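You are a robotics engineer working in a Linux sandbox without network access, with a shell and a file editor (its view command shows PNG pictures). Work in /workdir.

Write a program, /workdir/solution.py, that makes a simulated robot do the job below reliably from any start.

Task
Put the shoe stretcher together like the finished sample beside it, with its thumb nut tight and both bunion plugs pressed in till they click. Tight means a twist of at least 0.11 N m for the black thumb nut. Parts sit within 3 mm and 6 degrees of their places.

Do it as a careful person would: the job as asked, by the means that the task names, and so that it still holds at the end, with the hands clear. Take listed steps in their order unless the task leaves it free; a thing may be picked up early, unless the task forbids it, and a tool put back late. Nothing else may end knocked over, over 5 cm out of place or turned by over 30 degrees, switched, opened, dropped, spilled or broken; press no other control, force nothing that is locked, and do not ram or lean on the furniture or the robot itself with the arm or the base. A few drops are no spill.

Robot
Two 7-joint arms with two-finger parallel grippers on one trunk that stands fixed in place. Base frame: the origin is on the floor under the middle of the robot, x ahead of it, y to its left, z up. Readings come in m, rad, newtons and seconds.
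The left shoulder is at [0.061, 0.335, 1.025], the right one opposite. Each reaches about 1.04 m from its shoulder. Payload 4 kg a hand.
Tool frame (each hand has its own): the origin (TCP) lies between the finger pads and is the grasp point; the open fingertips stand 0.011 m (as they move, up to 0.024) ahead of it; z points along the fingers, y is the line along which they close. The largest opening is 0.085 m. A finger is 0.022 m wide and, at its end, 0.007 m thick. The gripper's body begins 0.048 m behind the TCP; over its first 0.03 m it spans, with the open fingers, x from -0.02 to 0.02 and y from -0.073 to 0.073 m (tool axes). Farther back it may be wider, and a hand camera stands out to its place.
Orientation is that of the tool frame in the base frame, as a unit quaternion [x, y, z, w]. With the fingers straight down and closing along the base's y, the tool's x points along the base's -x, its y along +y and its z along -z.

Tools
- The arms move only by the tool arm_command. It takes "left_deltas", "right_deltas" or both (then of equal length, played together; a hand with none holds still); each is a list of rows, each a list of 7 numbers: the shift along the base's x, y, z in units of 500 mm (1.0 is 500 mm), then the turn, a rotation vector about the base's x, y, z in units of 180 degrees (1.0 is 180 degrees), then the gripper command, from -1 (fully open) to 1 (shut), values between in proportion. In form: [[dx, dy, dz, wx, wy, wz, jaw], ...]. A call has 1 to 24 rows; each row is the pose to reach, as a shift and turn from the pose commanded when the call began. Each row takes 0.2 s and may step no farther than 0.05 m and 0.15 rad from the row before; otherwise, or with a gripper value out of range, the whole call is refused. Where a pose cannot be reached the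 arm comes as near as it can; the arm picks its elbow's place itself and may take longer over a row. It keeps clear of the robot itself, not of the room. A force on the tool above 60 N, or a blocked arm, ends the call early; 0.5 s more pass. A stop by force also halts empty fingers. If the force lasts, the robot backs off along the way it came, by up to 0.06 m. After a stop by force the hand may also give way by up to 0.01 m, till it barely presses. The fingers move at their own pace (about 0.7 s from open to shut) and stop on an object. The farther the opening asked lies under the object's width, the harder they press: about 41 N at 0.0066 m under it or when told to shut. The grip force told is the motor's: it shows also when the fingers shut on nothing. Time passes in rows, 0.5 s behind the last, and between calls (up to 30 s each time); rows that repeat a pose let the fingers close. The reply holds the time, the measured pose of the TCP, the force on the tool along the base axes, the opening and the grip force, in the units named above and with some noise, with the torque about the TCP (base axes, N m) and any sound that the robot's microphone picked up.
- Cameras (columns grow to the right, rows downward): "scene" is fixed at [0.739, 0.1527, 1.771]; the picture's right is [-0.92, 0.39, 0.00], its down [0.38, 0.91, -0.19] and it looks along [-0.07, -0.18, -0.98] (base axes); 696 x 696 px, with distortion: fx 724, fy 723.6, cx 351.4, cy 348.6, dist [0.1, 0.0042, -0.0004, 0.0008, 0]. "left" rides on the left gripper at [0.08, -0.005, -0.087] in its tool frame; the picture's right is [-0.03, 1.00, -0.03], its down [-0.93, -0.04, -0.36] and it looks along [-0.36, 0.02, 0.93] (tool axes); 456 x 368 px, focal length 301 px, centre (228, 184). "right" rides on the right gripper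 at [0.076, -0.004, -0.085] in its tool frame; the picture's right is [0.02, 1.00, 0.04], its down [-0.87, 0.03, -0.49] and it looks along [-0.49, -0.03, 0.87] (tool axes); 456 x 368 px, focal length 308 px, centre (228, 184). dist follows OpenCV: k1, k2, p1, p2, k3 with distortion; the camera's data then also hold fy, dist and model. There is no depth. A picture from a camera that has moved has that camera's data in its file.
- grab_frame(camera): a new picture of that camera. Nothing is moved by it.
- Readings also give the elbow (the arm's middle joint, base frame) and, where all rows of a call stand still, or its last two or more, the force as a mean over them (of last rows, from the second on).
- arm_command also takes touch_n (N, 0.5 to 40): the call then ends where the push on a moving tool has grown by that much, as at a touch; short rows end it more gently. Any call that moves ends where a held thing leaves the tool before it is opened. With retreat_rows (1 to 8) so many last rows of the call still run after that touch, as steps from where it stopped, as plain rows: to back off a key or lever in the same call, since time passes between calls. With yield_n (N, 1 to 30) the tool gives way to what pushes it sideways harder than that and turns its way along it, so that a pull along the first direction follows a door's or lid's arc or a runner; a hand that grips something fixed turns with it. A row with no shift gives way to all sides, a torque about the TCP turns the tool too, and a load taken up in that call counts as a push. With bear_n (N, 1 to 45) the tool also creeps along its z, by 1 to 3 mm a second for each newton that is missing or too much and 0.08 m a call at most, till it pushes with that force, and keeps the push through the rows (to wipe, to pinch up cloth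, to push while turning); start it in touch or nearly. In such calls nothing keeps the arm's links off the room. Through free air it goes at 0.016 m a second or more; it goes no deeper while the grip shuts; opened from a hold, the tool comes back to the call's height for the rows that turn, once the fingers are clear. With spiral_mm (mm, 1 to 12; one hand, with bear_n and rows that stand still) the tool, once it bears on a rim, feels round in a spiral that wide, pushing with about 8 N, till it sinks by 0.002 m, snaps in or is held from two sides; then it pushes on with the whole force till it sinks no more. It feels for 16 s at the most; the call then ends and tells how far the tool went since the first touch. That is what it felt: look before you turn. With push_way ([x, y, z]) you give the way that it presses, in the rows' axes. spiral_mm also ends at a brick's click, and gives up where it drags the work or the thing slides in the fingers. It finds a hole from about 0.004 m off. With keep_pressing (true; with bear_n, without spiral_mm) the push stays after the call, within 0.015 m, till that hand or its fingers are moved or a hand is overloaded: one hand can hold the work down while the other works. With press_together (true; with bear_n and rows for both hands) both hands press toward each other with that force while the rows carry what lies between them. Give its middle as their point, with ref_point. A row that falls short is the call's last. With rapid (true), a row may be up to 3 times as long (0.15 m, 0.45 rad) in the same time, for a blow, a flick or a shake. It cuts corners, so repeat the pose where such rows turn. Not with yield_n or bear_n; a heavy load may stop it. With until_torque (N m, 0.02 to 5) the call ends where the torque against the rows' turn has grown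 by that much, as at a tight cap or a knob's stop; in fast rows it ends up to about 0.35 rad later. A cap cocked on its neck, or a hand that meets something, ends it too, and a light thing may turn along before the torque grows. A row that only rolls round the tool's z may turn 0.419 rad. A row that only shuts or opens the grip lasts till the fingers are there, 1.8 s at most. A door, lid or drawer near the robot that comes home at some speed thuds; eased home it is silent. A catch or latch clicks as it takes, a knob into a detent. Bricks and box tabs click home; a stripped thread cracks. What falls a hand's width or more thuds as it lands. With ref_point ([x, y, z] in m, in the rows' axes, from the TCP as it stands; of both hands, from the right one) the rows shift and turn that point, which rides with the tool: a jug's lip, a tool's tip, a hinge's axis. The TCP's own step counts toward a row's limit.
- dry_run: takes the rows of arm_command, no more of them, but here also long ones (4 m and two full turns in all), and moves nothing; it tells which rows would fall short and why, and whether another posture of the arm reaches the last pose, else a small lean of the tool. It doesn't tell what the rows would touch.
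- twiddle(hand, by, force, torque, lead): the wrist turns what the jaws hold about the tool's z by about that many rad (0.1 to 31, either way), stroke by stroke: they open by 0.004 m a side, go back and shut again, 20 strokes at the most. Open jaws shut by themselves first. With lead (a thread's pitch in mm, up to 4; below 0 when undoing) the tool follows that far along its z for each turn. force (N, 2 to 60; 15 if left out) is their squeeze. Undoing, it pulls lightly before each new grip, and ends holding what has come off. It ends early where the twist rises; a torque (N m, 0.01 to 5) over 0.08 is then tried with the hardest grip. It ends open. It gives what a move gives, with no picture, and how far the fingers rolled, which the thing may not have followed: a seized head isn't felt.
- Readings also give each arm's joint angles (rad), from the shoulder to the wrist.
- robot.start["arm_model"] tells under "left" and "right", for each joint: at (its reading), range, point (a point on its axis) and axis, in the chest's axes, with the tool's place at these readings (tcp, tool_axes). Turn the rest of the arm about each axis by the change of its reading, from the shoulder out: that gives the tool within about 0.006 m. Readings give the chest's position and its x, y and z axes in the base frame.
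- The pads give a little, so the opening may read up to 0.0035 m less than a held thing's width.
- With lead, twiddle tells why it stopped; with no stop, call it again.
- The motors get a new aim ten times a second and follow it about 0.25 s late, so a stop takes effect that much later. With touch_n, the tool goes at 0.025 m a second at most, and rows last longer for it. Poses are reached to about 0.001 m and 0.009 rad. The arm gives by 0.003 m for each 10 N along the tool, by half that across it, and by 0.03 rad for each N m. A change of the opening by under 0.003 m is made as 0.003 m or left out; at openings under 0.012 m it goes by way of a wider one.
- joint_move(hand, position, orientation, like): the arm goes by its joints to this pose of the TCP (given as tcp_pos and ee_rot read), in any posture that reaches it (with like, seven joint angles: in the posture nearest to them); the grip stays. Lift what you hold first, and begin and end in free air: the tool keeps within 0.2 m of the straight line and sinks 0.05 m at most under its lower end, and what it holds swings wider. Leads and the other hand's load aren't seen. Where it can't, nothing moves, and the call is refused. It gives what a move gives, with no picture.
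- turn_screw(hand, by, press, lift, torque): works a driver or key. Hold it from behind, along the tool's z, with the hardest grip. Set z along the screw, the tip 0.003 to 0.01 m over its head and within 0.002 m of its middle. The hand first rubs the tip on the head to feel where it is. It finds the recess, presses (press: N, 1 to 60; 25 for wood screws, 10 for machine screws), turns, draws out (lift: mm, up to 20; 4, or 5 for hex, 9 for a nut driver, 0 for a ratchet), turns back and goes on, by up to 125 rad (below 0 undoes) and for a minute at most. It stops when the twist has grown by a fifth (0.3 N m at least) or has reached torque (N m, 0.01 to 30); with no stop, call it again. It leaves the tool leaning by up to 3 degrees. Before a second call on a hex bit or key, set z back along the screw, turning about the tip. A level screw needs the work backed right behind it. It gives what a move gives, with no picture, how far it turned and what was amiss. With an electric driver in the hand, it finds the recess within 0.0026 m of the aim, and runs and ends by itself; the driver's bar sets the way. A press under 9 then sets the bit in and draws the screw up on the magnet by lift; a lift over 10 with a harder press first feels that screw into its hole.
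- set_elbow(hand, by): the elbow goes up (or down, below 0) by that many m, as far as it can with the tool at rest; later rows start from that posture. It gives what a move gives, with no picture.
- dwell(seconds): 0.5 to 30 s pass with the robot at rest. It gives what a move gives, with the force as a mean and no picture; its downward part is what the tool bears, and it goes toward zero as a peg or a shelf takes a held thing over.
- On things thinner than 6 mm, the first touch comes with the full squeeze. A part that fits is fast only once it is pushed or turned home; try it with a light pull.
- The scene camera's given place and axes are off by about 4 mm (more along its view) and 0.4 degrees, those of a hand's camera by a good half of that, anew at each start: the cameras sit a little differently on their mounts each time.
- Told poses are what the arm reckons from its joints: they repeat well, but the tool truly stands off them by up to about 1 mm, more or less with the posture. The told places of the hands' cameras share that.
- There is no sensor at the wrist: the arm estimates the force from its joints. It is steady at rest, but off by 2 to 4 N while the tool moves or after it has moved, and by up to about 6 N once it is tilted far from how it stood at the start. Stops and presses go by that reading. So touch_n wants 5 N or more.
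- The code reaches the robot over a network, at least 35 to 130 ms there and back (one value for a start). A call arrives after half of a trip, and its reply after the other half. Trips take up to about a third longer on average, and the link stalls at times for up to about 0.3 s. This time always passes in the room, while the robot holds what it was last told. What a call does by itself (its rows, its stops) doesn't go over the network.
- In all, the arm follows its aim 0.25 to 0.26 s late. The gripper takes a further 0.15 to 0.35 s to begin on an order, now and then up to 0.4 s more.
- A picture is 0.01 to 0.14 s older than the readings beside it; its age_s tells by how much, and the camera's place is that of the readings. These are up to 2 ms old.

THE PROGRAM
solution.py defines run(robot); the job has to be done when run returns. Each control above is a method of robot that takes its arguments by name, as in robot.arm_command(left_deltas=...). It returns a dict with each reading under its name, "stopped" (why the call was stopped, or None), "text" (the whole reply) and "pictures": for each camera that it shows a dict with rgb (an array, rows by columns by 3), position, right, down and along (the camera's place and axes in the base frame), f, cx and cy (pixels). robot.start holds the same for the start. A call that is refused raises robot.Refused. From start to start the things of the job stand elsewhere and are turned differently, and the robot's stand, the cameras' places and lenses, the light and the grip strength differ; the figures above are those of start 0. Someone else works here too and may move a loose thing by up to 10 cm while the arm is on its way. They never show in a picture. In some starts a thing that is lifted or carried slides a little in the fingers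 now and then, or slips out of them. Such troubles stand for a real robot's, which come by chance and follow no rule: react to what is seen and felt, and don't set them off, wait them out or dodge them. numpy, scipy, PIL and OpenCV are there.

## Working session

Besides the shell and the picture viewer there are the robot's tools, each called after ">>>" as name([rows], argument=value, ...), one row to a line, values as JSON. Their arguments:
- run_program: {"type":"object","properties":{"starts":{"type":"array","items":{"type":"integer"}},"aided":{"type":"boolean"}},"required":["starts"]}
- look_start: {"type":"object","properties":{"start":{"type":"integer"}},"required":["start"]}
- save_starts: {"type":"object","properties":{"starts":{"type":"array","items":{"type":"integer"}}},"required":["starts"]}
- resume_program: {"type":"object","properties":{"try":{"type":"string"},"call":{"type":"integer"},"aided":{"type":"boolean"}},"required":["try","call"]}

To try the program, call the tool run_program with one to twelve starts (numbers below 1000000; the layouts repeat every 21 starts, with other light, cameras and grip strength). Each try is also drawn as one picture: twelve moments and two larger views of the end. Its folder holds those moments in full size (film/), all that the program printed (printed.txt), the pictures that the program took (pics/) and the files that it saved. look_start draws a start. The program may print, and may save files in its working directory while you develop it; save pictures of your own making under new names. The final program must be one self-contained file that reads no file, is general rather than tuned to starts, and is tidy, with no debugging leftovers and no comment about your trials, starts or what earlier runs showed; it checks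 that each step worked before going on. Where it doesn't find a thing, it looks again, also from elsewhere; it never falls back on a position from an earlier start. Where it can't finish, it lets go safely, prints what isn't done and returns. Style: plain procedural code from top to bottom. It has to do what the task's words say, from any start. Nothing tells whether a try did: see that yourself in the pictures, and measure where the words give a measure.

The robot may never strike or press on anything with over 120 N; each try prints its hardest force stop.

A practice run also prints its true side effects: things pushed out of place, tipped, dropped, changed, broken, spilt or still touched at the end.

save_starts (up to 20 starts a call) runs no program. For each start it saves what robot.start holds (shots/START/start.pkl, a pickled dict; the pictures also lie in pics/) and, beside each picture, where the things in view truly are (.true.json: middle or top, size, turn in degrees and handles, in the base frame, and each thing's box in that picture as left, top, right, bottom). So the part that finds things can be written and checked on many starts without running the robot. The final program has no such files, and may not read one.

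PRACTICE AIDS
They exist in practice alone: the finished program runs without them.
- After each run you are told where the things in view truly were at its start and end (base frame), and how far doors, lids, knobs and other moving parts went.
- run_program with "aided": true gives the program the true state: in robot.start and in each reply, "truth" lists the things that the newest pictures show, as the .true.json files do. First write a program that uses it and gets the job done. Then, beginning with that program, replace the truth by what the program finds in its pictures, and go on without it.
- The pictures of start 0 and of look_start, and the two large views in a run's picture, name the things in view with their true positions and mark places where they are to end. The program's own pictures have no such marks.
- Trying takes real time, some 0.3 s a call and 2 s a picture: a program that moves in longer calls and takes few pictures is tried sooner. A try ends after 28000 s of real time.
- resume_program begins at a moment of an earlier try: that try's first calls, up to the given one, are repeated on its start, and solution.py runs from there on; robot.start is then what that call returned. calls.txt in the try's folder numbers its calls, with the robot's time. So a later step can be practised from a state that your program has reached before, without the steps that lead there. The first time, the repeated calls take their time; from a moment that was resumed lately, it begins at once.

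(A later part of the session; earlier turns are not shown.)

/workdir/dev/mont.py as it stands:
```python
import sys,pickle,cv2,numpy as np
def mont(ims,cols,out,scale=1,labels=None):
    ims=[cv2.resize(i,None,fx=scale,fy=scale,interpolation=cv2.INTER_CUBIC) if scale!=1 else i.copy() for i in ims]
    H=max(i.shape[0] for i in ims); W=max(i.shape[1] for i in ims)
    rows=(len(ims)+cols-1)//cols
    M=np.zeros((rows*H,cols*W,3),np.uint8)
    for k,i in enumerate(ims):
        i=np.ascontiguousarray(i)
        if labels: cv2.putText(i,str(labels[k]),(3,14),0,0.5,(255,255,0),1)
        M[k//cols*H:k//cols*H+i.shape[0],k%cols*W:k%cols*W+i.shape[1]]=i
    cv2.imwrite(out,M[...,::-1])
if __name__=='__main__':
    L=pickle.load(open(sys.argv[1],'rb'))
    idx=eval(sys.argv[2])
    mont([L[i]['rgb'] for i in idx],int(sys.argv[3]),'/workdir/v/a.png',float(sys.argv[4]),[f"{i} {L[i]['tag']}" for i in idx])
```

>>> run_program(starts=[770001,770002,770003,770004,770005,770006,770007,770008,770009,770010,770011,770012])

```text
start 770001: the program ran to its end; ended at 1311 s after 744 calls; force stops 0; side effects: none; picture: runs/058_start770001/film.png
truly, at the start (base frame, m): stretcher spindle middle [0.672, 0.044, 0.772], turned -96.0 degrees; long toe block middle [0.684, -0.265, 0.761], turned 148.0 degrees; short toe block middle [0.569, -0.243, 0.761], turned 45.0 degrees; brass bridge plate middle [0.586, 0.136, 0.745], turned -36.0 degrees; heel block middle [0.672, 0.295, 0.765], turned 164.0 degrees; black thumb nut middle [0.516, 0.027, 0.748], turned 94.0 degrees; white bunion plug middle [0.522, -0.132, 0.749], turned 72.0 degrees; white bunion plug middle [0.635, -0.162, 0.749], turned -73.0 degrees; stretcher work board middle [0.67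, 0.014, 0.74], turned -94.0 degrees
truly, at the end (base frame, m): stretcher spindle middle [0.674, 0.043, 0.772], turned -97.0 degrees; long toe block middle [0.685, -0.069, 0.765], turned -97.0 degrees; short toe block middle [0.638, -0.06, 0.765], turned -96.0 degrees; brass bridge plate middle [0.667, -0.018, 0.788], turned -97.0 degrees; heel block middle [0.681, 0.104, 0.765], turned -97.0 degrees; black thumb nut middle [0.667, -0.018, 0.799], turned -94.0 degrees; white bunion plug middle [0.682, -0.076, 0.775], turned -150.0 degrees; white bunion plug middle [0.639, -0.071, 0.775], turned -139.0 degrees
truly, parts that move: white left trainer tongue turns from 0 (shut) to 150 (open) degrees: 130.6 at the start, 130.6 to 130.6 on the way, 130.6 at the end
long toe block: the long toe block has been moved
The long toe block is in its place.
The short toe block is in its place.
The heel block is in its place.
The bridge plate is in its place.
The thumb nut is in its place.
The thumb nut stands a twist of 0.35 N m.
The first plug has clicked home.
The second plug has clicked home.
The heel block is in its place.
The shoe stretcher is put together.

start 770002: the program ran to its end; ended at 1772 s after 967 calls; force stops 0; side effects: none; picture: runs/058_start770002/film.png
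truly, at the start (base frame, m): stretcher spindle middle [0.689, 0.086, 0.762], turned -75.0 degrees; long toe block middle [0.651, -0.169, 0.751], turned -13.0 degrees; short toe block middle [0.772, -0.161, 0.751], turned 71.0 degrees; brass bridge plate middle [0.558, 0.209, 0.735], turned -155.0 degrees; heel block middle [0.619, 0.294, 0.755], turned 11.0 degrees; black thumb nut middle [0.515, 0.165, 0.738], turned -144.0 degrees; white bunion plug middle [0.499, 0.064, 0.727], turned 30.0 degrees; white bunion plug middle [0.611, -0.033, 0.739], turned -145.0 degrees; stretcher work board middle [0.673, 0.113, 0.73], turned -84.0 degrees; finished sample stretcher middle [0.771, 0.311, 0.763], turned -84.0 degrees
truly, at the end (base frame, m): stretcher spindle middle [0.674, -0.055, 0.762], turned -87.0 degrees; long toe block middle [0.704, -0.163, 0.754], turned -86.0 degrees; short toe block middle [0.656, -0.161, 0.754], turned -87.0 degrees; brass bridge plate middle [0.677, -0.115, 0.778], turned 94.0 degrees; heel block middle [0.67, 0.005, 0.755], turned -86.0 degrees; black thumb nut middle [0.677, -0.115, 0.789], turned -99.0 degrees; white bunion plug middle [0.659, -0.172, 0.764], turned -116.0 degrees; white bunion plug middle [0.702, -0.169, 0.766], turned 160.0 degrees
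truly, parts that move: white left trainer tongue turns from 0 (shut) to 150 (open) degrees: 143.5 at the start, 143.5 to 143.5 on the way, 143.5 at the end
long toe block: the long toe block has slipped out of the left hand
The long toe block is in its place.
short toe block: the short toe block has slipped out of the left hand
The short toe block is in its place.
The heel block is in its place.
bridge plate: the fingers missed the bridge plate and shut to 9.3 mm
The bridge plate is in its place.
The thumb nut is in its place.
The thumb nut stands a twist of 0.30 N m.
first plug: the right arm fell short
The first plug has clicked home.
The second plug has clicked home.
The heel block is in its place.
The shoe stretcher is put together.

start 770003: the program ran to its end; ended at 1350 s after 733 calls; force stops 0; side effects: none; picture: runs/058_start770003/film.png
truly, at the start (base frame, m): stretcher spindle middle [0.685, -0.043, 0.756], turned -106.0 degrees; long toe block middle [0.593, -0.273, 0.744], turned 124.0 degrees; short toe block middle [0.732, -0.291, 0.744], turned -88.0 degrees; brass bridge plate middle [0.56, 0.11, 0.728], turned -24.0 degrees; heel block middle [0.64, 0.237, 0.749], turned -20.0 degrees; black thumb nut middle [0.492, 0.112, 0.719], turned -175.0 degrees; white bunion plug middle [0.576, -0.031, 0.732], turned 66.0 degrees; white bunion plug middle [0.511, -0.175, 0.732], turned -157.0 degrees; finished sample stretcher middle [0.806, 0.165, 0.758], turned -94.0 degrees; stretcher work board middle [0.672, -0.022, 0.723], turned -94.0 degrees
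truly, at the end (base frame, m): stretcher spindle middle [0.661, -0.104, 0.756], turned -95.0 degrees; long toe block middle [0.676, -0.219, 0.748], turned -95.0 degrees; short toe block middle [0.627, -0.211, 0.748], turned -95.0 degrees; brass bridge plate middle [0.656, -0.167, 0.773], turned -96.0 degrees; heel block middle [0.666, -0.042, 0.749], turned -95.0 degrees; black thumb nut middle [0.656, -0.166, 0.784], turned 156.0 degrees; white bunion plug middle [0.628, -0.222, 0.759], turned -150.0 degrees; white bunion plug middle [0.673, -0.226, 0.759], turned -146.0 degrees
truly, parts that move: white left trainer tongue turns from 0 (shut) to 150 (open) degrees: 101.8 at the start, 101.8 to 101.8 on the way, 101.8 at the end
The long toe block is in its place.
The short toe block is in its place.
The heel block is in its place.
The bridge plate is in its place.
The thumb nut is in its place.
The thumb nut stands a twist of 0.32 N m.
The first plug has clicked home.
The second plug has clicked home.
The heel block is in its place.
The shoe stretcher is put together.

start 770004: the program ran to its end; ended at 1352 s after 707 calls; force stops 0; side effects: none; picture: runs/058_start770004/film.png
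truly, at the start (base frame, m): stretcher spindle middle [0.684, -0.015, 0.765], turned -99.0 degrees; long toe block middle [0.618, -0.277, 0.753], turned 62.0 degrees; short toe block middle [0.746, -0.253, 0.753], turned -24.0 degrees; brass bridge plate middle [0.548, 0.14, 0.737], turned -179.0 degrees; heel block middle [0.59, 0.282, 0.758], turned -131.0 degrees; black thumb nut middle [0.508, 0.007, 0.739], turned -124.0 degrees; white bunion plug middle [0.615, -0.111, 0.74], turned -131.0 degrees; white bunion plug middle [0.521, -0.191, 0.74], turned 56.0 degrees; stretcher work board middle [0.675, 0.012, 0.732], turned -86.0 degrees; finished sample stretcher middle [0.785, 0.217, 0.766], turned -86.0 degrees
truly, at the end (base frame, m): stretcher spindle middle [0.666, 0.091, 0.765], turned -97.0 degrees; long toe block middle [0.676, -0.026, 0.757], turned -97.0 degrees; short toe block middle [0.628, -0.015, 0.757], turned -98.0 degrees; brass bridge plate middle [0.659, 0.028, 0.782], turned -97.0 degrees; heel block middle [0.673, 0.152, 0.758], turned -97.0 degrees; black thumb nut middle [0.658, 0.028, 0.793], turned 152.0 degrees; white bunion plug middle [0.629, -0.027, 0.768], turned -43.0 degrees; white bunion plug middle [0.673, -0.033, 0.768], turned -28.0 degrees
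truly, parts that move: white left trainer tongue turns from 0 (shut) to 150 (open) degrees: 139.3 at the start, 139.3 to 139.3 on the way, 139.3 at the end
The long toe block is in its place.
The short toe block is in its place.
The heel block is in its place.
The bridge plate is in its place.
The thumb nut is in its place.
The thumb nut stands a twist of 0.27 N m.
The first plug has clicked home.
The second plug has clicked home.
The heel block is in its place.
The shoe stretcher is put together.

start 770005: the program ran to its end; ended at 1460 s after 766 calls; force stops 0; side effects: none; picture: runs/058_start770005/film.png
truly, at the start (base frame, m): stretcher spindle middle [0.666, -0.103, 0.769], turned -89.0 degrees; long toe block middle [0.674, -0.363, 0.757], turned 160.0 degrees; short toe block middle [0.551, -0.366, 0.757], turned 101.0 degrees; brass bridge plate middle [0.558, 0.038, 0.742], turned -174.0 degrees; heel block middle [0.607, 0.156, 0.762], turned -177.0 degrees; black thumb nut middle [0.526, -0.076, 0.744], turned 1.0 degrees; white bunion plug middle [0.468, -0.111, 0.734], turned 122.0 degrees; white bunion plug middle [0.458, -0.211, 0.734], turned 71.0 degrees; stretcher work board middle [0.661, -0.092, 0.737], turned -96.0 degrees
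truly, at the end (base frame, m): stretcher spindle middle [0.667, -0.105, 0.769], turned -89.0 degrees; long toe block middle [0.693, -0.215, 0.761], turned -89.0 degrees; short toe block middle [0.645, -0.211, 0.761], turned -89.0 degrees; brass bridge plate middle [0.667, -0.166, 0.785], turned 91.0 degrees; heel block middle [0.666, -0.045, 0.762], turned -89.0 degrees; black thumb nut middle [0.668, -0.166, 0.796], turned -52.0 degrees; white bunion plug middle [0.647, -0.222, 0.771], turned -102.0 degrees; white bunion plug middle [0.69, -0.221, 0.772], turned -113.0 degrees
truly, parts that move: white left trainer tongue turns from 0 (shut) to 150 (open) degrees: 114.5 at the start, 114.5 to 114.5 on the way, 114.5 at the end
The long toe block is in its place.
The short toe block is in its place.
The heel block is in its place.
bridge plate: the bridge plate has been moved
bridge plate: the bridge plate has slipped out of the right hand
The bridge plate is in its place.
The thumb nut is in its place.
The thumb nut stands a twist of 0.30 N m.
The first plug has clicked home.
The second plug has clicked home.
The heel block is in its place.
The shoe stretcher is put together.

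start 770006: the program ran to its end; ended at 1289 s after 712 calls; force stops 0; side effects: none; picture: runs/058_start770006/film.png
truly, at the start (base frame, m): stretcher spindle middle [0.756, -0.183, 0.76], turned -99.0 degrees; long toe block middle [0.765, -0.422, 0.748], turned 58.0 degrees; short toe block middle [0.657, -0.415, 0.748], turned 27.0 degrees; brass bridge plate middle [0.667, 0.022, 0.732], turned 172.0 degrees; heel block middle [0.748, 0.122, 0.753], turned -33.0 degrees; black thumb nut middle [0.579, -0.097, 0.723], turned 124.0 degrees; white bunion plug middle [0.598, -0.136, 0.736], turned -87.0 degrees; white bunion plug middle [0.562, -0.255, 0.724], turned -133.0 degrees; stretcher work board middle [0.757, -0.146, 0.727], turned -97.0 degrees
truly, at the end (base frame, m): stretcher spindle middle [0.706, -0.162, 0.76], turned -88.0 degrees; long toe block middle [0.734, -0.274, 0.752], turned -88.0 degrees; short toe block middle [0.685, -0.271, 0.752], turned -88.0 degrees; brass bridge plate middle [0.708, -0.225, 0.776], turned 92.0 degrees; heel block middle [0.703, -0.102, 0.753], turned -88.0 degrees; black thumb nut middle [0.708, -0.224, 0.787], turned 124.0 degrees; white bunion plug middle [0.732, -0.281, 0.762], turned -170.0 degrees; white bunion plug middle [0.688, -0.283, 0.763], turned -103.0 degrees
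truly, parts that move: white left trainer tongue turns from 0 (shut) to 150 (open) degrees: 117.1 at the start, 117.1 to 117.1 on the way, 117.1 at the end
The long toe block is in its place.
The short toe block is in its place.
The heel block is in its place.
The bridge plate is in its place.
The thumb nut is in its place.
The thumb nut stands a twist of 0.23 N m.
The first plug has clicked home.
The second plug has clicked home.
The heel block is in its place.
The shoe stretcher is put together.

start 770007: the program ran to its end; ended at 1515 s after 820 calls; force stops 0; side effects: none; picture: runs/058_start770007/film.png
truly, at the start (base frame, m): stretcher spindle middle [0.749, 0.02, 0.766], turned -90.0 degrees; long toe block middle [0.783, -0.242, 0.754], turned 47.0 degrees; short toe block middle [0.687, -0.264, 0.754], turned -124.0 degrees; brass bridge plate middle [0.632, 0.167, 0.739], turned 93.0 degrees; heel block middle [0.643, 0.321, 0.759], turned -108.0 degrees; black thumb nut middle [0.597, 0.091, 0.741], turned -158.0 degrees; white bunion plug middle [0.61, -0.013, 0.742], turned -176.0 degrees; white bunion plug middle [0.66, -0.172, 0.742], turned -24.0 degrees; stretcher work board middle [0.735, 0.017, 0.733], turned -89.0 degrees
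truly, at the end (base frame, m): stretcher spindle middle [0.703, 0.032, 0.766], turned -95.0 degrees; long toe block middle [0.717, -0.079, 0.758], turned -95.0 degrees; short toe block middle [0.67, -0.071, 0.758], turned -95.0 degrees; brass bridge plate middle [0.698, -0.028, 0.781], turned 85.0 degrees; heel block middle [0.709, 0.092, 0.759], turned -95.0 degrees; black thumb nut middle [0.698, -0.028, 0.792], turned -25.0 degrees; white bunion plug middle [0.714, -0.086, 0.768], turned -37.0 degrees; white bunion plug middle [0.671, -0.082, 0.768], turned -42.0 degrees
truly, parts that move: white left trainer tongue turns from 0 (shut) to 150 (open) degrees: 105.2 at the start, 105.2 to 105.2 on the way, 105.2 at the end
The long toe block is in its place.
short toe block: the short toe block has been moved
The short toe block is in its place.
The heel block is in its place.
The bridge plate is in its place.
The thumb nut is in its place.
The thumb nut stands a twist of 0.39 N m.
The first plug has clicked home.
The second plug has clicked home.
The heel block is in its place.
The shoe stretcher is put together.

start 770008: the program ran to its end; ended at 2680 s after 2059 calls; force stops 0; side effects: none; picture: runs/058_start770008/film.png
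truly, at the start (base frame, m): stretcher spindle middle [0.746, -0.082, 0.758], turned -105.0 degrees; long toe block middle [0.762, -0.333, 0.746], turned 61.0 degrees; short toe block middle [0.663, -0.312, 0.746], turned -82.0 degrees; brass bridge plate middle [0.643, 0.095, 0.731], turned 176.0 degrees; heel block middle [0.695, 0.202, 0.751], turned 44.0 degrees; black thumb nut middle [0.709, 0.054, 0.733], turned -84.0 degrees; white bunion plug middle [0.652, -0.069, 0.734], turned 151.0 degrees; white bunion plug middle [0.657, -0.189, 0.734], turned -132.0 degrees; stretcher work board middle [0.752, -0.061, 0.725], turned -95.0 degrees; finished sample stretcher middle [0.887, 0.119, 0.759], turned -95.0 degrees
truly, at the end (base frame, m): stretcher spindle middle [0.75, -0.078, 0.758], turned -105.0 degrees; long toe block middle [0.745, -0.191, 0.75], turned -105.0 degrees; short toe block middle [0.699, -0.175, 0.75], turned -105.0 degrees; brass bridge plate middle [0.644, 0.095, 0.731], turned 176.0 degrees; heel block middle [0.704, -0.002, 0.751], turned -125.0 degrees; black thumb nut middle [0.642, 0.037, 0.733], turned -32.0 degrees; white bunion plug middle [0.646, -0.071, 0.734], turned -167.0 degrees; white bunion plug middle [0.656, -0.196, 0.734], turned -95.0 degrees
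truly, parts that move: white left trainer tongue turns from 0 (shut) to 150 (open) degrees: 132 at the start, 132 to 132 on the way, 132 at the end
The long toe block is in its place.
short toe block: the short toe block has been moved
The short toe block is in its place.
heel block: the heel block has slipped out of the left hand
heel block: the heel block does not go on
heel block: the heel block does not go on
heel block: the heel block has slid in the fingers
heel block: the heel block does not go on
heel block: the heel block does not go on
heel block: the heel block does not go on
heel block: the heel block has slipped out of the right hand
heel block: the heel block does not go on
heel block: the heel block does not go on
heel block: the heel block has turned in the fingers
heel block: the heel block does not go on
heel block: the heel block does not go on
Not done: heel block, bridge plate, thumb nut, tightening, first plug, second plug, check of the heel

start 770009: the program ran to its end; ended at 1331 s after 724 calls; force stops 0; side effects: none; picture: runs/058_start770009/film.png
truly, at the start (base frame, m): stretcher spindle middle [0.725, -0.059, 0.76], turned -97.0 degrees; long toe block middle [0.774, -0.348, 0.748], turned 160.0 degrees; short toe block middle [0.626, -0.294, 0.748], turned 105.0 degrees; brass bridge plate middle [0.632, 0.119, 0.732], turned 173.0 degrees; heel block middle [0.764, 0.195, 0.753], turned -134.0 degrees; black thumb nut middle [0.595, 0.086, 0.734], turned -2.0 degrees; white bunion plug middle [0.575, -0.064, 0.735], turned -106.0 degrees; white bunion plug middle [0.585, -0.121, 0.735], turned 62.0 degrees; stretcher work board middle [0.739, -0.041, 0.727], turned -96.0 degrees; finished sample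 stretcher middle [0.881, 0.141, 0.761], turned -96.0 degrees
truly, at the end (base frame, m): stretcher spindle middle [0.726, -0.059, 0.76], turned -97.0 degrees; long toe block middle [0.737, -0.175, 0.752], turned -97.0 degrees; short toe block middle [0.688, -0.165, 0.752], turned -97.0 degrees; brass bridge plate middle [0.719, -0.121, 0.776], turned 83.0 degrees; heel block middle [0.733, 0.002, 0.753], turned -97.0 degrees; black thumb nut middle [0.719, -0.121, 0.788], turned 168.0 degrees; white bunion plug middle [0.689, -0.176, 0.763], turned 137.0 degrees; white bunion plug middle [0.734, -0.181, 0.762], turned -169.0 degrees
truly, parts that move: white left trainer tongue turns from 0 (shut) to 150 (open) degrees: 126.7 at the start, 126.7 to 126.7 on the way, 126.7 at the end
The long toe block is in its place.
The short toe block is in its place.
The heel block is in its place.
The bridge plate is in its place.
The thumb nut is in its place.
The thumb nut stands a twist of 0.25 N m.
The first plug has clicked home.
The second plug has clicked home.
The heel block is in its place.
The shoe stretcher is put together.

start 770010: the program ran to its end; ended at 1728 s after 932 calls; force stops 0; side effects: none; picture: runs/058_start770010/film.png
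truly, at the start (base frame, m): stretcher spindle middle [0.738, 0.176, 0.763], turned -87.0 degrees; long toe block middle [0.701, -0.09, 0.751], turned 116.0 degrees; short toe block middle [0.848, -0.096, 0.751], turned -19.0 degrees; brass bridge plate middle [0.635, 0.291, 0.734], turned -170.0 degrees; heel block middle [0.58, 0.166, 0.755], turned 82.0 degrees; black thumb nut middle [0.596, 0.321, 0.737], turned -65.0 degrees; white bunion plug middle [0.671, 0.153, 0.738], turned 115.0 degrees; white bunion plug middle [0.601, 0.093, 0.738], turned -119.0 degrees; stretcher work board middle [0.747, 0.194, 0.729], turned -84.0 degrees; finished sample stretcher middle [0.849, 0.403, 0.764], turned -84.0 degrees
truly, at the end (base frame, m): stretcher spindle middle [0.677, -0.042, 0.763], turned -99.0 degrees; long toe block middle [0.684, -0.159, 0.754], turned -99.0 degrees; short toe block middle [0.636, -0.147, 0.754], turned -99.0 degrees; brass bridge plate middle [0.667, -0.104, 0.779], turned -99.0 degrees; heel block middle [0.687, 0.021, 0.755], turned -99.0 degrees; black thumb nut middle [0.668, -0.104, 0.791], turned 27.0 degrees; white bunion plug middle [0.681, -0.166, 0.765], turned 145.0 degrees; white bunion plug middle [0.636, -0.159, 0.765], turned -140.0 degrees
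truly, parts that move: white left trainer tongue turns from 0 (shut) to 150 (open) degrees: 100.2 at the start, 100.2 to 100.2 on the way, 100.2 at the end
long toe block: the long toe block has turned in the fingers
The long toe block is in its place.
short toe block: the short toe block has been moved
The short toe block is in its place.
The heel block is in its place.
The bridge plate is in its place.
The thumb nut is in its place.
The thumb nut stands a twist of 0.23 N m.
The first plug has clicked home.
The second plug has clicked home.
The heel block is in its place.
The shoe stretcher is put together.

start 770011: the program ran to its end; ended at 1666 s after 917 calls; force stops 0; side effects: none; picture: runs/058_start770011/film.png
truly, at the start (base frame, m): stretcher spindle middle [0.678, -0.086, 0.757], turned -87.0 degrees; long toe block middle [0.768, -0.145, 0.745], turned -86.0 degrees; short toe block middle [0.886, -0.145, 0.745], turned 52.0 degrees; brass bridge plate middle [0.66, 0.272, 0.729], turned -26.0 degrees; heel block middle [0.685, 0.35, 0.75], turned 117.0 degrees; black thumb nut middle [0.614, 0.236, 0.72], turned 45.0 degrees; white bunion plug middle [0.627, 0.115, 0.724], turned 175.0 degrees; white bunion plug middle [0.728, 0.075, 0.733], turned -44.0 degrees; stretcher work board middle [0.81, 0.152, 0.724], turned -83.0 degrees; finished sample stretcher middle [0.908, 0.359, 0.758], turned -83.0 degrees
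truly, at the end (base frame, m): stretcher spindle middle [0.693, -0.103, 0.757], turned -80.0 degrees; long toe block middle [0.738, -0.21, 0.749], turned -80.0 degrees; short toe block middle [0.688, -0.214, 0.749], turned -80.0 degrees; brass bridge plate middle [0.704, -0.165, 0.774], turned -79.0 degrees; heel block middle [0.681, -0.041, 0.75], turned -80.0 degrees; black thumb nut middle [0.704, -0.164, 0.785], turned -1.0 degrees; white bunion plug middle [0.737, -0.217, 0.76], turned -98.0 degrees; white bunion plug middle [0.693, -0.225, 0.759], turned 159.0 degrees
truly, parts that move: white left trainer tongue turns from 0 (shut) to 150 (open) degrees: 133.1 at the start, 133.1 to 133.1 on the way, 133.1 at the end
The long toe block is in its place.
The short toe block is in its place.
The heel block is in its place.
The bridge plate is in its place.
The thumb nut is in its place.
The thumb nut stands a twist of 0.33 N m.
The first plug has clicked home.
The second plug has clicked home.
The heel block is in its place.
The shoe stretcher is put together.

start 770012: the program ran to its end; ended at 1256 s after 676 calls; force stops 0; side effects: none; picture: runs/058_start770012/film.png
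truly, at the start (base frame, m): stretcher spindle middle [0.723, -0.017, 0.753], turned -95.0 degrees; long toe block middle [0.767, -0.287, 0.741], turned 76.0 degrees; short toe block middle [0.657, -0.277, 0.741], turned -75.0 degrees; brass bridge plate middle [0.606, 0.139, 0.726], turned -7.0 degrees; heel block middle [0.69, 0.201, 0.746], turned 144.0 degrees; black thumb nut middle [0.54, -0.023, 0.723], turned -165.0 degrees; white bunion plug middle [0.601, -0.04, 0.734], turned 51.0 degrees; white bunion plug middle [0.565, -0.179, 0.729], turned 171.0 degrees; stretcher work board middle [0.716, 0.014, 0.72], turned -91.0 degrees; finished sample stretcher middle [0.839, 0.203, 0.754], turned -91.0 degrees
truly, at the end (base frame, m): stretcher spindle middle [0.724, -0.019, 0.753], turned -95.0 degrees; long toe block middle [0.739, -0.133, 0.745], turned -95.0 degrees; short toe block middle [0.691, -0.124, 0.745], turned -95.0 degrees; brass bridge plate middle [0.72, -0.081, 0.769], turned -95.0 degrees; heel block middle [0.729, 0.042, 0.746], turned -95.0 degrees; black thumb nut middle [0.719, -0.081, 0.78], turned 63.0 degrees; white bunion plug middle [0.693, -0.135, 0.756], turned -61.0 degrees; white bunion plug middle [0.736, -0.139, 0.755], turned -110.0 degrees
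truly, parts that move: white left trainer tongue turns from 0 (shut) to 150 (open) degrees: 142.9 at the start, 142.9 to 142.9 on the way, 142.9 at the end
The long toe block is in its place.
The short toe block is in its place.
The heel block is in its place.
The bridge plate is in its place.
The thumb nut is in its place.
The thumb nut stands a twist of 0.42 N m.
The first plug has clicked home.
The second plug has clicked home.
The heel block is in its place.
The shoe stretcher is put together.
```

```bash
cd /workdir && cp solution.py /tmp/fallback.py; ls runs/058_start770008 runs/058_start770008/film; ls runs/058_start770008/pics | wc -l; head -5 runs/058_start770008/calls.txt; cat dev/common.py
```

```text
runs/058_start770008:
calls.txt
film
film.png
pics
printed.txt
solution.py

runs/058_start770008/film:
00_0s.png
01_94s.png
02_188s.png
03_419s.png
04_614s.png
05_855s.png
06_1112s.png
07_1557s.png
08_1721s.png
09_2018s.png
10_2290s.png
11_2680s.png
912
1 3.3 s arm_command
2 4.3 s dwell
3 4.4 s grab_frame
4 10.1 s arm_command
5 11.2 s dwell
import sys,json,pickle,time,glob; sys.path[:0]=['/workdir/dev']
exec(''.join(open(f).read() for f in sorted(glob.glob('/workdir/src/*.py')))+open('/workdir/dev/hook.py').read())
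print=builtins.print
from mont import mont
def shot(s):
    st=pickle.load(open(f'/workdir/shots/{s}/start.pkl','rb')); T={}
    for c in ('scene','left','right'):
        for t in json.load(open(f'/workdir/shots/{s}/pics/000_{c}.true.json'))['things']: T[(t['name'],tuple(t['centre']))]=t
    return st,list(T.values())
from PIL import Image
def load_state(run, n=None):
    f = sorted(glob.glob(f'/workdir/runs/{run}/state*.pkl'))[0] if n is None else f'/workdir/runs/{run}/state{n:04d}.pkl'
    S, P, H = pickle.load(open(f, 'rb')); STATE.update({'tumbled':set(),'failed grasps':[],'bare ends':set(),'clicked':False,**S}); PLACE.clear(); HELD.clear(); HELD.update(H)
    make_shapes(S['size']); set_built(S['built']); PLACE.update(P)
def pic(run, n, width=0.085):
    f = glob.glob(f'/workdir/runs/{run}/pics/{n:03d}_*.png')[0]; hand = f[:-4].split('_')[-1]
    p = {k: np.array(v) if isinstance(v, list) else v for k, v in json.load(open(f[:-4] + '.json')).items()}; p['rgb'] = np.array(Image.open(f).convert('RGB'))
    if hand == 'scene': return make_view(p, STATE['scene error'] @ told_camera(p))
    T = told_camera(p) @ inv(STATE['told mount'][hand]); fingers = moved(finger_shape(width) + knuckle_shape(width), T)
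    return dict(make_view(p, T @ STATE['mount'][hand]), tool=T, fingers=fingers, cover=fingers)
import re
def pics_between(run, a, b):
    grabs = [int(l.split()[0]) for l in open(f'/workdir/runs/{run}/calls.txt') if 'grab_frame' in l]
    files = [int(f.split('/')[-1].split('_')[0]) for f in glob.glob(f'/workdir/runs/{run}/pics/*.png')]
    return [f for c, f in zip(grabs, sorted(n for n in files if n)) if a < c <= b]
def state_before(run, c):
    load_state(run, max(n for n in (int(f[-8:-4]) for f in glob.glob(f'/workdir/runs/{run}/state*.pkl')) if n <= c))
def mounts_from(s):
    st = pickle.load(open(f'/workdir/shots/{s}/start.pkl', 'rb')); STATE['readings'] = st
    class R: start = st
    STATE['robot'] = R; g = globals(); keep = g['call']; g['call'] = lambda c, **a: st
    for hand in SIDE: calibrate(hand)
    g['call'] = keep
def replay(run):
    """Feeds a run's recorded pictures, in order, to the looking functions; does the survey."""
    g = globals(); start = int(run.split('start')[1])
    STATE.update({'opening': dict.fromkeys(SIDE, FULL_OPENING), 'mount': {}, 'told mount': {}, 'built': [], 'measured': set(), 'tumbled': set(), 'last seen': {}, 'not at': {}, 'failed grasps': [], 'bare ends': set(), 'clicked': False})
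    mounts_from(start)
    files = sorted((int(f.split('/')[-1].split('_')[0]), f[:-4].split('_')[-1]) for f in glob.glob(f'/workdir/runs/{run}/pics/*.png'))
    Q = g['QUEUE'] = [f for f in files if f[0]][2:]
    def nxt(scene):
        n, cam = Q.pop(0); assert (cam == 'scene') == scene, (n, cam); g['LAST'] = n; return pic(run, n)
    g.update(park=lambda h: None, calibrate=lambda h: None, travel=lambda *a: None, nearer_hand=lambda p: 'right', vantage=lambda *a: None,
             scene_view=lambda: nxt(True), look=lambda h: nxt(False), views_round=lambda *a: [nxt(False) for _ in range(3)])
    size_up()
def skip_to(n):
    while QUEUE[0][0] < n: QUEUE.pop(0)
```

View /workdir/runs/058_start770008/film.png

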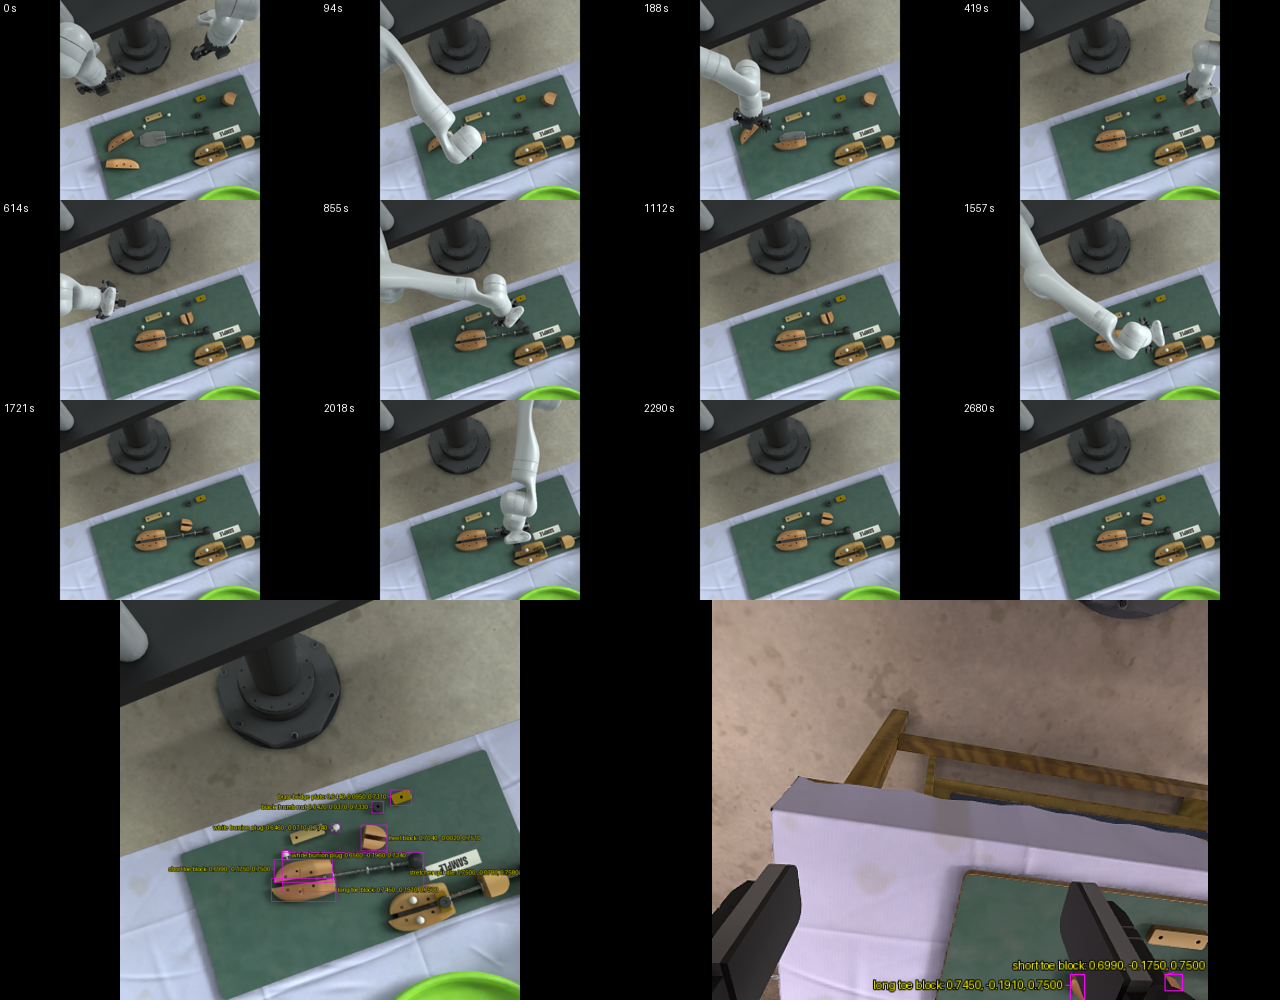

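```bash
cd /workdir && cat src/60_look.py
```

```text
# ---------------------------------------------------------------- looking at things

ROUGH_HEIGHT = 0.73     # a table's height, as a first guess for the board's
PARKED_JOINTS = [-1.1, 0.8, -1.6, 1.9, 0.7, 1.5, 2.4]
# How well a thing has to show from afar and from close by. Bright steel and the black nut show few of their edges.
LEAST_MERIT = {SAMPLE: 0.38, SPINDLE: 0.35, NUT: 0.45, **dict.fromkeys(TOES, 0.62), **dict.fromkeys(PLUGS, 0.33)}
LEAST_SHARE = {SPINDLE: 0.42, NUT: 0.44, HEEL: 0.56, BRIDGE: 0.56, **dict.fromkeys(TOES, 0.68), **dict.fromkeys(PLUGS, 0.62)}


def least_share(name, T):
    """How well a thing at that pose has to show from close by. A white plug is faint on the cloth beside the board."""
    return LEAST_SHARE[name] - 0.15 * (name in PLUGS and not on_board(T[None, :3, 3], 0))


def park(hand):
    """Takes the hand out of the work and out of the scene camera's way."""
    goal = shift(0.38, 0.45 * SIDE[hand], 0.98) @ DOWN
    if apart(tool(hand), goal) > 0.02:
        try:
            travel(hand, goal) if BOARD in PLACE else move(hand, goal)
        except Trouble:
            play(hand, line_to(hand, shift(z=np.clip(0.95 - tool(hand)[2, 3], 0, 0.2)) @ tool(hand), 0.02))
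    if apart(tool(hand), goal) > 0.02 or np.abs(reading(hand, 'joint angles') - PARKED_JOINTS).max() > 1.2:
        call('joint_move', hand=hand, position=goal[:3, 3].tolist(), orientation=[0, 1, 0, 0], like=PARKED_JOINTS)


def free_way_for(hand):
    park('left' if hand == 'right' else 'right')


def nearer_hand(point):
    """Gives the hand that is nearer to the point, open and with the other one out of its way."""
    hand = min(SIDE, key=lambda hand: norm(point - shoulder(hand)) + 0.15 * norm(point - tool(hand)[:3, 3]))
    free_way_for(hand)
    open_wide(hand)
    return hand


def open_wide(hand):
    if STATE['opening'][hand] < FULL_OPENING:
        now = tool(hand)
        rise = safe_levels(hand, [now], make_relief(), FULL_OPENING)[0] - now[2, 3]
        if rise > 0:
            move(hand, shift(z=rise) @ now, 0.015)
        grip(hand, FULL_OPENING)


def vantage(hand, point, distance, views=()):
    """A pose in which the hand's camera faces the point, from another side than in the views so far."""
    mount = STATE['mount'][hand]
    aim = put(mount, unit([0, -0.15, 1]) * distance)
    poses = np.array([shift(*point) @ turn(z=yaw) @ DOWN @ turn(y=pitch) @ shift(*-aim)
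                      for yaw in np.arange(18) * PI / 9 for pitch in (-0.45, -0.1, 0.3, 0.6, 0.9)])
    eyes = (poses @ mount)[:, :3, 3]
    costs = strain(hand, poses) + [0.2 * norm(rotvec(T @ inv(tool(hand)))) for T in poses]
    costs += 40 * np.maximum(safe_levels(hand, poses, make_relief()) - poses[:, 2, 3], 0)
    for view in views:
        costs += 2 * np.exp(-2 * np.sum((unit(eyes - point) - unit(view['T'][:3, 3] - point)) ** 2, 1))
    if not np.isfinite(costs.min()):
        raise Trouble('the place is out of sight')
    return poses[costs.argmin()]


def views_round(hand, pose, spread):
    """Views from both sides of a pose and, last, from the pose itself or from as near over it as is safe."""
    views = []
    nearer = np.sign(pose[:3, 1] @ (tool(hand) - pose)[:3, 3] + 1e-9)
    for side in (nearer, -nearer, 0):
        if side == 0 or np.isfinite(strain(hand, shift(z=0.02) @ pose @ shift(y=side * spread), 1.04)):
            travel(hand, pose @ shift(y=side * spread))
            views.append(look(hand))
    return views


def scene_view():
    picture = call('grab_frame', camera='scene')['pictures']['scene']
    return make_view(picture, STATE['scene error'] @ told_camera(picture))


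def besides(*names):
    """The shapes of what else stands on the board."""
    return shapes_of(set(PLACE) - {BOARD, *names})


def lookalikes(name):
    """The shapes in whose place that thing is not sought. A plug may stand on the holder, a fallen part lie on the spindle."""
    spared = [name] + [HOLDER] * (name in PLUGS)
    if name not in STATE['tumbled'] or SPINDLE not in PLACE:
        return besides(*spared)
    return besides(SPINDLE, *spared) + [piece for part in STATE['built'] if MATERIALS[part] == MATERIALS[name]
                                        for piece in moved(SHAPE[part], PLACE[SPINDLE] @ seat(part))]


def covered(views, shape):
    return [dict(view, cover=view['cover'] + shape) for view in views]


def in_sight(view, name, T):
    return in_picture(view, project(view, put(T, corners(name)))).mean()


def forget_moved(view):
    """Drops the places at which the view no longer shows the thing."""
    for name in set(PLACE) - {BOARD, *PLUGS}:
        T, share, *_ = fit(covered([view], besides(name)), SHAPE[name], PLACE[name], [3 * MM, 3 * MM, 0, 0, 0, 0.03], (3, 2, 1, 1))
        if in_sight(view, name, T) > 0.6 and (share < 0.45 or apart(T, PLACE[name]) > 8 * MM):
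            STATE['last seen'][name] = PLACE.pop(name)


def note_bare_ends(view):
    """Notes each end of the table that shows in one plain colour, and so has nothing on it."""
    for end in (1, -1):
        points = put(PLACE[BOARD], grid(0.05, 0.1, 0.01).reshape(-1, 3) + [0.51 * end, 0.11, -0.012])
        seen = in_picture(view, project(view, points)) & ~hidden(points, view['T'][:3, 3], view['cover'], MM)
        tint = read_pixels(view['tint'], project(view, points[None]))[0, seen]
        if seen.mean() > 0.75 and np.mean(norm((tint - np.median(tint, 0)) * [1, 1, 0.2], axis=1) < 0.1) > 0.93:
            STATE['bare ends'].add(end)


def note_missing(view):
    """Looks in the view for every thing whose place is not known; first for the sample, whose parts look like the loose ones.

    Gives the doubtful sightings of fallen parts: (merit, name, pose).
    """
    doubtful = []
    for name in MATERIALS:
        if name in PLACE or name in STATE['built'] or name not in (SAMPLE, SPINDLE) and SAMPLE not in PLACE:
            continue
        for merit, T in search(view, name, lookalikes(name)):
            if name in PLACE or any(norm(middle(name, T)[:2] - point[:2]) < 0.015 for point in STATE['not at'].get(name, [])):
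                continue
            fallen, near = name in STATE['tumbled'], on_board(middle(name, T)[None], -0.03)
            if merit > (0.5 if may_have_rolled(name) else 0.25 if fallen and near else LEAST_MERIT.get(name, 0.5)):
                PLACE[name] = T
                STATE['measured'].discard(name)
            elif fallen and name in SEAT and merit > (0.22 if may_have_rolled(name) or not near else 0.1):
                doubtful.append((merit + 0.08 * near, name, T))
    return doubtful


def find(*wanted):
    """Brings the things' places up to date, and searches the table with the hands' cameras for wanted ones."""
    for hand in SIDE:
        park(hand)
    view = scene_view()
    forget_moved(view)
    note_bare_ends(view)
    doubtful = note_missing(view)
    spots = list(put(PLACE[BOARD], [(x, y, 0) for y in (0.07, -0.12) for x in (-0.2, -0.33, 0, 0.17, 0.33)]))
    spots.sort(key=lambda spot: bool(in_picture(view, project(view, spot), 90)))
    spots[:0] = [middle(name, STATE['last seen'][name]) for name in wanted if name not in PLACE and name in STATE['last seen']]
    if any(may_have_rolled(name) for name in wanted):
        spots += list(put(PLACE[BOARD], [(0.47, 0.1, 0), (0.47, -0.1, 0), (-0.47, -0.1, 0), (0.25, 0.19, 0), (0, 0.19, 0)]))
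    for spot in spots:
        missing = [name for name in wanted if name not in PLACE]
        if not missing:
            return
        hand = nearer_hand(spot)
        travel(hand, vantage(hand, spot, 0.26 if set(missing) <= set(PLUGS) else 0.36))
        doubtful += note_missing(look(hand))
    for _, name, T in sorted(doubtful, key=lambda sighting: -sighting[0]):
        if name in wanted:
            PLACE.setdefault(name, T)
    if not set(wanted) <= set(PLACE):
        STATE['not at'].clear()


def measure(views, name, starts):
    """The pose of a thing by close views, the share of its edges that they bear out, and the factor on its size."""
    views, lean = covered(views, besides(name)), 0 if name == SPINDLE else 0.15
    T, share, growth = best_fit(views, SHAPE[name], starts, [5 * MM] * 3 + [lean, lean, 0.15], (8, 5, 3, 2, 1.5, 1, 1),
                                growth=STATE['size doubt'])
    if lean and tilt(T) < 0.05:
        level = pose_change(shift(*middle(name, T)), np.r_[0, 0, 0, between(T[:3, 2], UP), 0]) @ T
        T, share, *_ = fit(views, SHAPE[name], level, [3 * MM] * 3 + [0, 0, 0.05], (1.5, 1, 1))
    return T, share, growth


def turned_in_place(name, T, ways):
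    return [shift(*(middle(name, T) - middle(name, way))) @ way for way in turn(z=heading(T)) @ np.array(ways)]


def other_ways(name, T):
    """Poses in which a small thing would take up the same room."""
    return [T] if name in TOES or name == SPINDLE else [T] + turned_in_place(name, T, ways_to_lie(name))


def nudged(name, T):
    """Poses a little off T, from which a fit may find a better match. A block that has tumbled is also rolled."""
    step = np.r_[[2.5 * MM] * 3, 0, 0, 5 * MM / np.ptp(corners(name), axis=0).max(), 0]
    poses = [pose_change(shift(*middle(name, T)), sign * step * np.eye(7)[axis]) @ T for axis in (0, 1, 2, 5) for sign in (1, -1)]
    return poses + [T @ turn(x=roll) for roll in (0.25, -0.25, 0.5, -0.5, 0.75, -0.75) if name in BLOCKS and tilt(T) > 0.3]


def tumbled_ways(view, name, T):
    """The likeliest poses of a fallen thing that shows in the view about where it would at T."""
    centre, level, starts = bulk(name).mean(0), shift(z=ground(T[:3, 3]) + 5 * MM) @ turn(z=heading(T)), []
    for way in ways_to_tumble(name):
        lying = level @ resting(name, way)
        point = put(lying, centre)
        starts.append(shift(*on_level(view['T'][:3, 3], put(T, centre), min(point[2], level[2, 3] + 0.023)) - point) @ lying)
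    found = [fit([view], SHAPE[name], start, [0.012] * 3 + [0.3] * 3, (10, 7, 5, 3, 2, 1.5), shift(*put(start, centre)))
             for start in slide_onto_edges(view, SHAPE[name], starts, 45 if name in BLOCKS else 24)[:160]]
    return [result[0] for result in sorted(found, key=lambda result: -result[3])[:12]]


def inspect(name):
    """Measures a thing, and what lies round it, from close by. Gives the views."""
    point = middle(name, PLACE[name])
    hand, along = nearer_hand(point), put(inv(PLACE[BOARD]), point)[0]
    if abs(along) > 0.38 and np.sign(along) not in STATE['bare ends']:
        travel(hand, vantage(hand, put(PLACE[BOARD], [0.5 * np.sign(along), 0.1, 0]), 0.42))
        note_bare_ends(look(hand))
    views = views_round(hand, vantage(hand, point, 0.15 + 0.3 * np.ptp(corners(name), axis=0).max()), 0.045)
    T, share, _ = measure(views, name, other_ways(name, PLACE[name]))
    if share < 0.8:
        rough = [pose for _, pose in search(views[-1], name, lookalikes(name)) if norm(middle(name, pose) - point) < 0.13][:2]
        T, share, _ = measure(views, name, [T] + [way for pose in rough for way in other_ways(name, pose)])
        if share < min(LEAST_SHARE[name] + 0.15, 0.75) and name in SEAT:
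            rough.append(PLACE[name])
            T, share, _ = measure(views, name, [T] + [way for pose in rough for way in tumbled_ways(views[-1], name, pose)])
    for _ in range(4):
        before = share
        T, share, _ = measure(views, name, other_ways(name, T) + nudged(name, T))
        if share < before + 0.03:
            break
    points = put(T, bulk(name))
    afloat = np.min(points[:, 2] - heights_under(make_relief([name]), 0, points)) > 0.014
    buried = min(hidden(points, view['T'][:3, 3], besides(name), -MM).mean() for view in views) > 0.5
    if share < least_share(name, T) or buried or afloat and share < 0.75:
        STATE['last seen'][name] = PLACE.pop(name)
        STATE['not at'].setdefault(name, []).append(point)
        raise Trouble(f'the {name} is not where it seemed to be')
    if name in (BRIDGE, NUT) and tilt(T) > PI / 2:
        T = T @ upside_down(name)
    if name in PLUGS or name == NUT:
        T = shift(*T[:3, 3]) @ turn(z=np.arctan2(T[1, 2], T[0, 2])) @ turn(y=tilt(T))
    PLACE[name] = T
    STATE['measured'].add(name)
    for other in set(PLACE) - {name, SPINDLE, *PLUGS}:
        if other == BOARD or in_sight(views[-1], other, PLACE[other]) > 0.4:
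            leeway = [3 * MM, 3 * MM, 0, 0, 0, 0.003] if other == BOARD else [3 * MM, 3 * MM, MM, 0, 0, 0.05]
            T, share, *_ = fit(covered(views, besides(other)), SHAPE[other], PLACE[other], leeway)
            if share > 0.6:
                PLACE[other] = shift(z=(PLACE[other] - T)[2, 3]) @ T
    return views


def size_up():
    """Finds the board and all on it, the cameras' true places, the board's height and the parts' size."""
    STATE.update({'size doubt': 0.025, 'scene error': np.eye(4)})
    PLACE.clear()
    make_shapes(1.0)
    for hand in SIDE:
        park(hand)
        calibrate(hand)
    PLACE[BOARD] = find_board(scene_view(), ROUGH_HEIGHT)
    find(SPINDLE)
    need(SPINDLE)
    views = inspect(SPINDLE)
    for _ in range(3):
        PLACE[SPINDLE], _, growth = measure(views, SPINDLE, [PLACE[SPINDLE]])
        make_shapes(STATE['size'] * growth)
    STATE['size doubt'] = 0.0
    spindle = PLACE[SPINDLE]
    for hand in SIDE:
        park(hand)
    view = scene_view()
    PLACE.clear()
    PLACE[BOARD] = find_board(view, spindle[2, 3])
    starts = [shift(x, y) @ spindle for x, y in itertools.product((-0.01, 0, 0.01), repeat=2)]
    seen, share, _ = best_fit([view], SHAPE[SPINDLE], starts, [0.01, 0.01, 0, 0, 0, 0.004])
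    if share < LEAST_SHARE[SPINDLE]:
        raise Trouble('the spindle has been moved')
    STATE['scene error'] = spindle @ inv(seen)
    PLACE.update({BOARD: STATE['scene error'] @ PLACE[BOARD], SPINDLE: spindle})
    find(SAMPLE)
    need(SAMPLE)
    find(*MATERIALS)


def need(*names):
    for name in names:
        if name not in PLACE:
            STATE['tumbled'].add(name)
            raise Trouble(f'the {name} is nowhere to be seen')


def fit_spindle(views, part, start, leeway):
    """The spindle's pose as it counts for that part. The toe blocks have play on their pins, so a plug goes by its own one."""
    if part not in PLUGS:
        return fit(views, SHAPE[SPINDLE], start, leeway, (8, 5, 3, 2, 1.5, 1, 1))[:2]
    own = list(TOES)[PLUGS.index(part)]
    rest = [piece for other in STATE['built'] if other != own for piece in moved(SHAPE[other], start @ seat(other))]
    T, share, *_ = fit(covered(views, rest), SHAPE[own], start @ seat(own), leeway, (5, 3, 2, 1.5, 1, 1))
    return T @ inv(seat(own)), share


def sight_spindle(views, part):
    """Brings the spindle's place up to date from close views; a single view does not tell its height.

    The held heel hides too much to tell the heading: that is kept, but for a swing about the heavy toe end.
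    """
    views, T, least = covered(views, besides(SPINDLE)), PLACE[SPINDLE], LEAST_SHARE[SPINDLE] - 0.05
    starts = [T] + [T @ shift(x, y) for x, y in itertools.product((-2.5 * MM, 2.5 * MM), repeat=2) if views[1:]]
    if part == HEEL and HELD:
        leeway, least = ([3 * MM, 3 * MM, 1.5 * MM, 0, 0, 0], 0.28) if views[1:] else ([2 * MM, 0.2 * MM, 0, 0, 0, 0.01], 0.15)
        T, share, _ = best_fit(views, SHAPE[SPINDLE], starts, leeway, (8, 5, 3, 2, 1.5, 1, 1), T @ shift(x=0.04))
    elif views[1:]:
        T, share = max((fit_spindle(views, SPINDLE, start, [3 * MM, 3 * MM, 1.5 * MM, 0, 0, 0.03]) for start in starts),
                       key=lambda found: found[1])
        if part in PLUGS:
            T = fit_spindle(views, part, T, [MM, MM, MM, 0, 0, 0.02])[0]
    else:
        T, share = fit_spindle(views, part, T, [2 * MM, 2 * MM, 0, 0, 0, 0.005])
    if share < least:
        STATE['last seen'][SPINDLE] = PLACE.pop(SPINDLE)
        raise Trouble('the spindle has been moved')
    PLACE[SPINDLE] = T


def views_of_seat(name):
    """Views from three sides of a part that was put on the spindle, each lined up with the rest of the work."""
    set_built([part for part in STATE['built'] if part != name])
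    PLACE.setdefault(name, PLACE[SPINDLE] @ seat(name))
    point, views = middle(name, PLACE[name]), []
    hand = nearer_hand(point)
    for _ in range(3):
        travel(hand, vantage(hand, point, 0.135 + 0.4 * np.ptp(corners(name), axis=0).max(), views))
        views.append(look(hand))
    sight_spindle(views, name)
    for view in views:
        seen = fit_spindle(covered([view], besides(SPINDLE)), name, PLACE[SPINDLE], [0.5 * MM] * 3 + [0] * 3)[0]
        view['T'] = PLACE[SPINDLE] @ inv(seen) @ view['T']
    return views


def off_seat(name):
    """Looks at a part that was put on the spindle, and gives its pose as seen from its seat."""
    views = views_of_seat(name)
    home = PLACE[SPINDLE] @ seat(name)
    shape = SHAPE[name][:1] if name in PLUGS else SHAPE[name]
    yaws = (0, 0.3, -0.3) if name == BRIDGE else (0,)
    starts = [shift(z=z * MM) @ home @ turn(z=yaw) for z in np.linspace(0, MEETS[name], 4) for yaw in yaws]
    PLACE[name], share, _ = best_fit(covered(views, besides(name)), shape, starts, [3 * MM] * 3 + [0.1] * 3)
    if share < LEAST_SHARE[name]:
        askew = turned_in_place(name, shift(z=MEETS[name] * MM) @ home, [T for T in ways_to_tumble(name) if tilt(T) < 1.1])
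        PLACE[name], share, _ = measure(views, name, [PLACE[name]] + askew)
    if share < LEAST_SHARE[name] - 0.04:
        STATE['last seen'][name] = PLACE.pop(name)
        STATE['tumbled'].add(name)
        raise Trouble(f'the {name} is not on the spindle')
    return inv(home) @ PLACE[name]


def nut_off_seat():
    error = off_seat(NUT)
    set_built(STATE['built'] + [NUT])
    return error


def bridge_angle():
    """Looks how far the bridge plate stands turned under the nut."""
    views = views_of_seat(BRIDGE)
    starts = [PLACE[SPINDLE] @ seat(BRIDGE) @ turn(z=yaw) for yaw in np.arange(-8, 8) * PI / 16]
    T = best_fit(covered(views, besides(BRIDGE)), SHAPE[BRIDGE], starts, [MM] * 3 + [0.02, 0.02, 0.1])[0]
    set_built(STATE['built'] + [BRIDGE])
    return heading(inv(PLACE[SPINDLE]) @ T)
```

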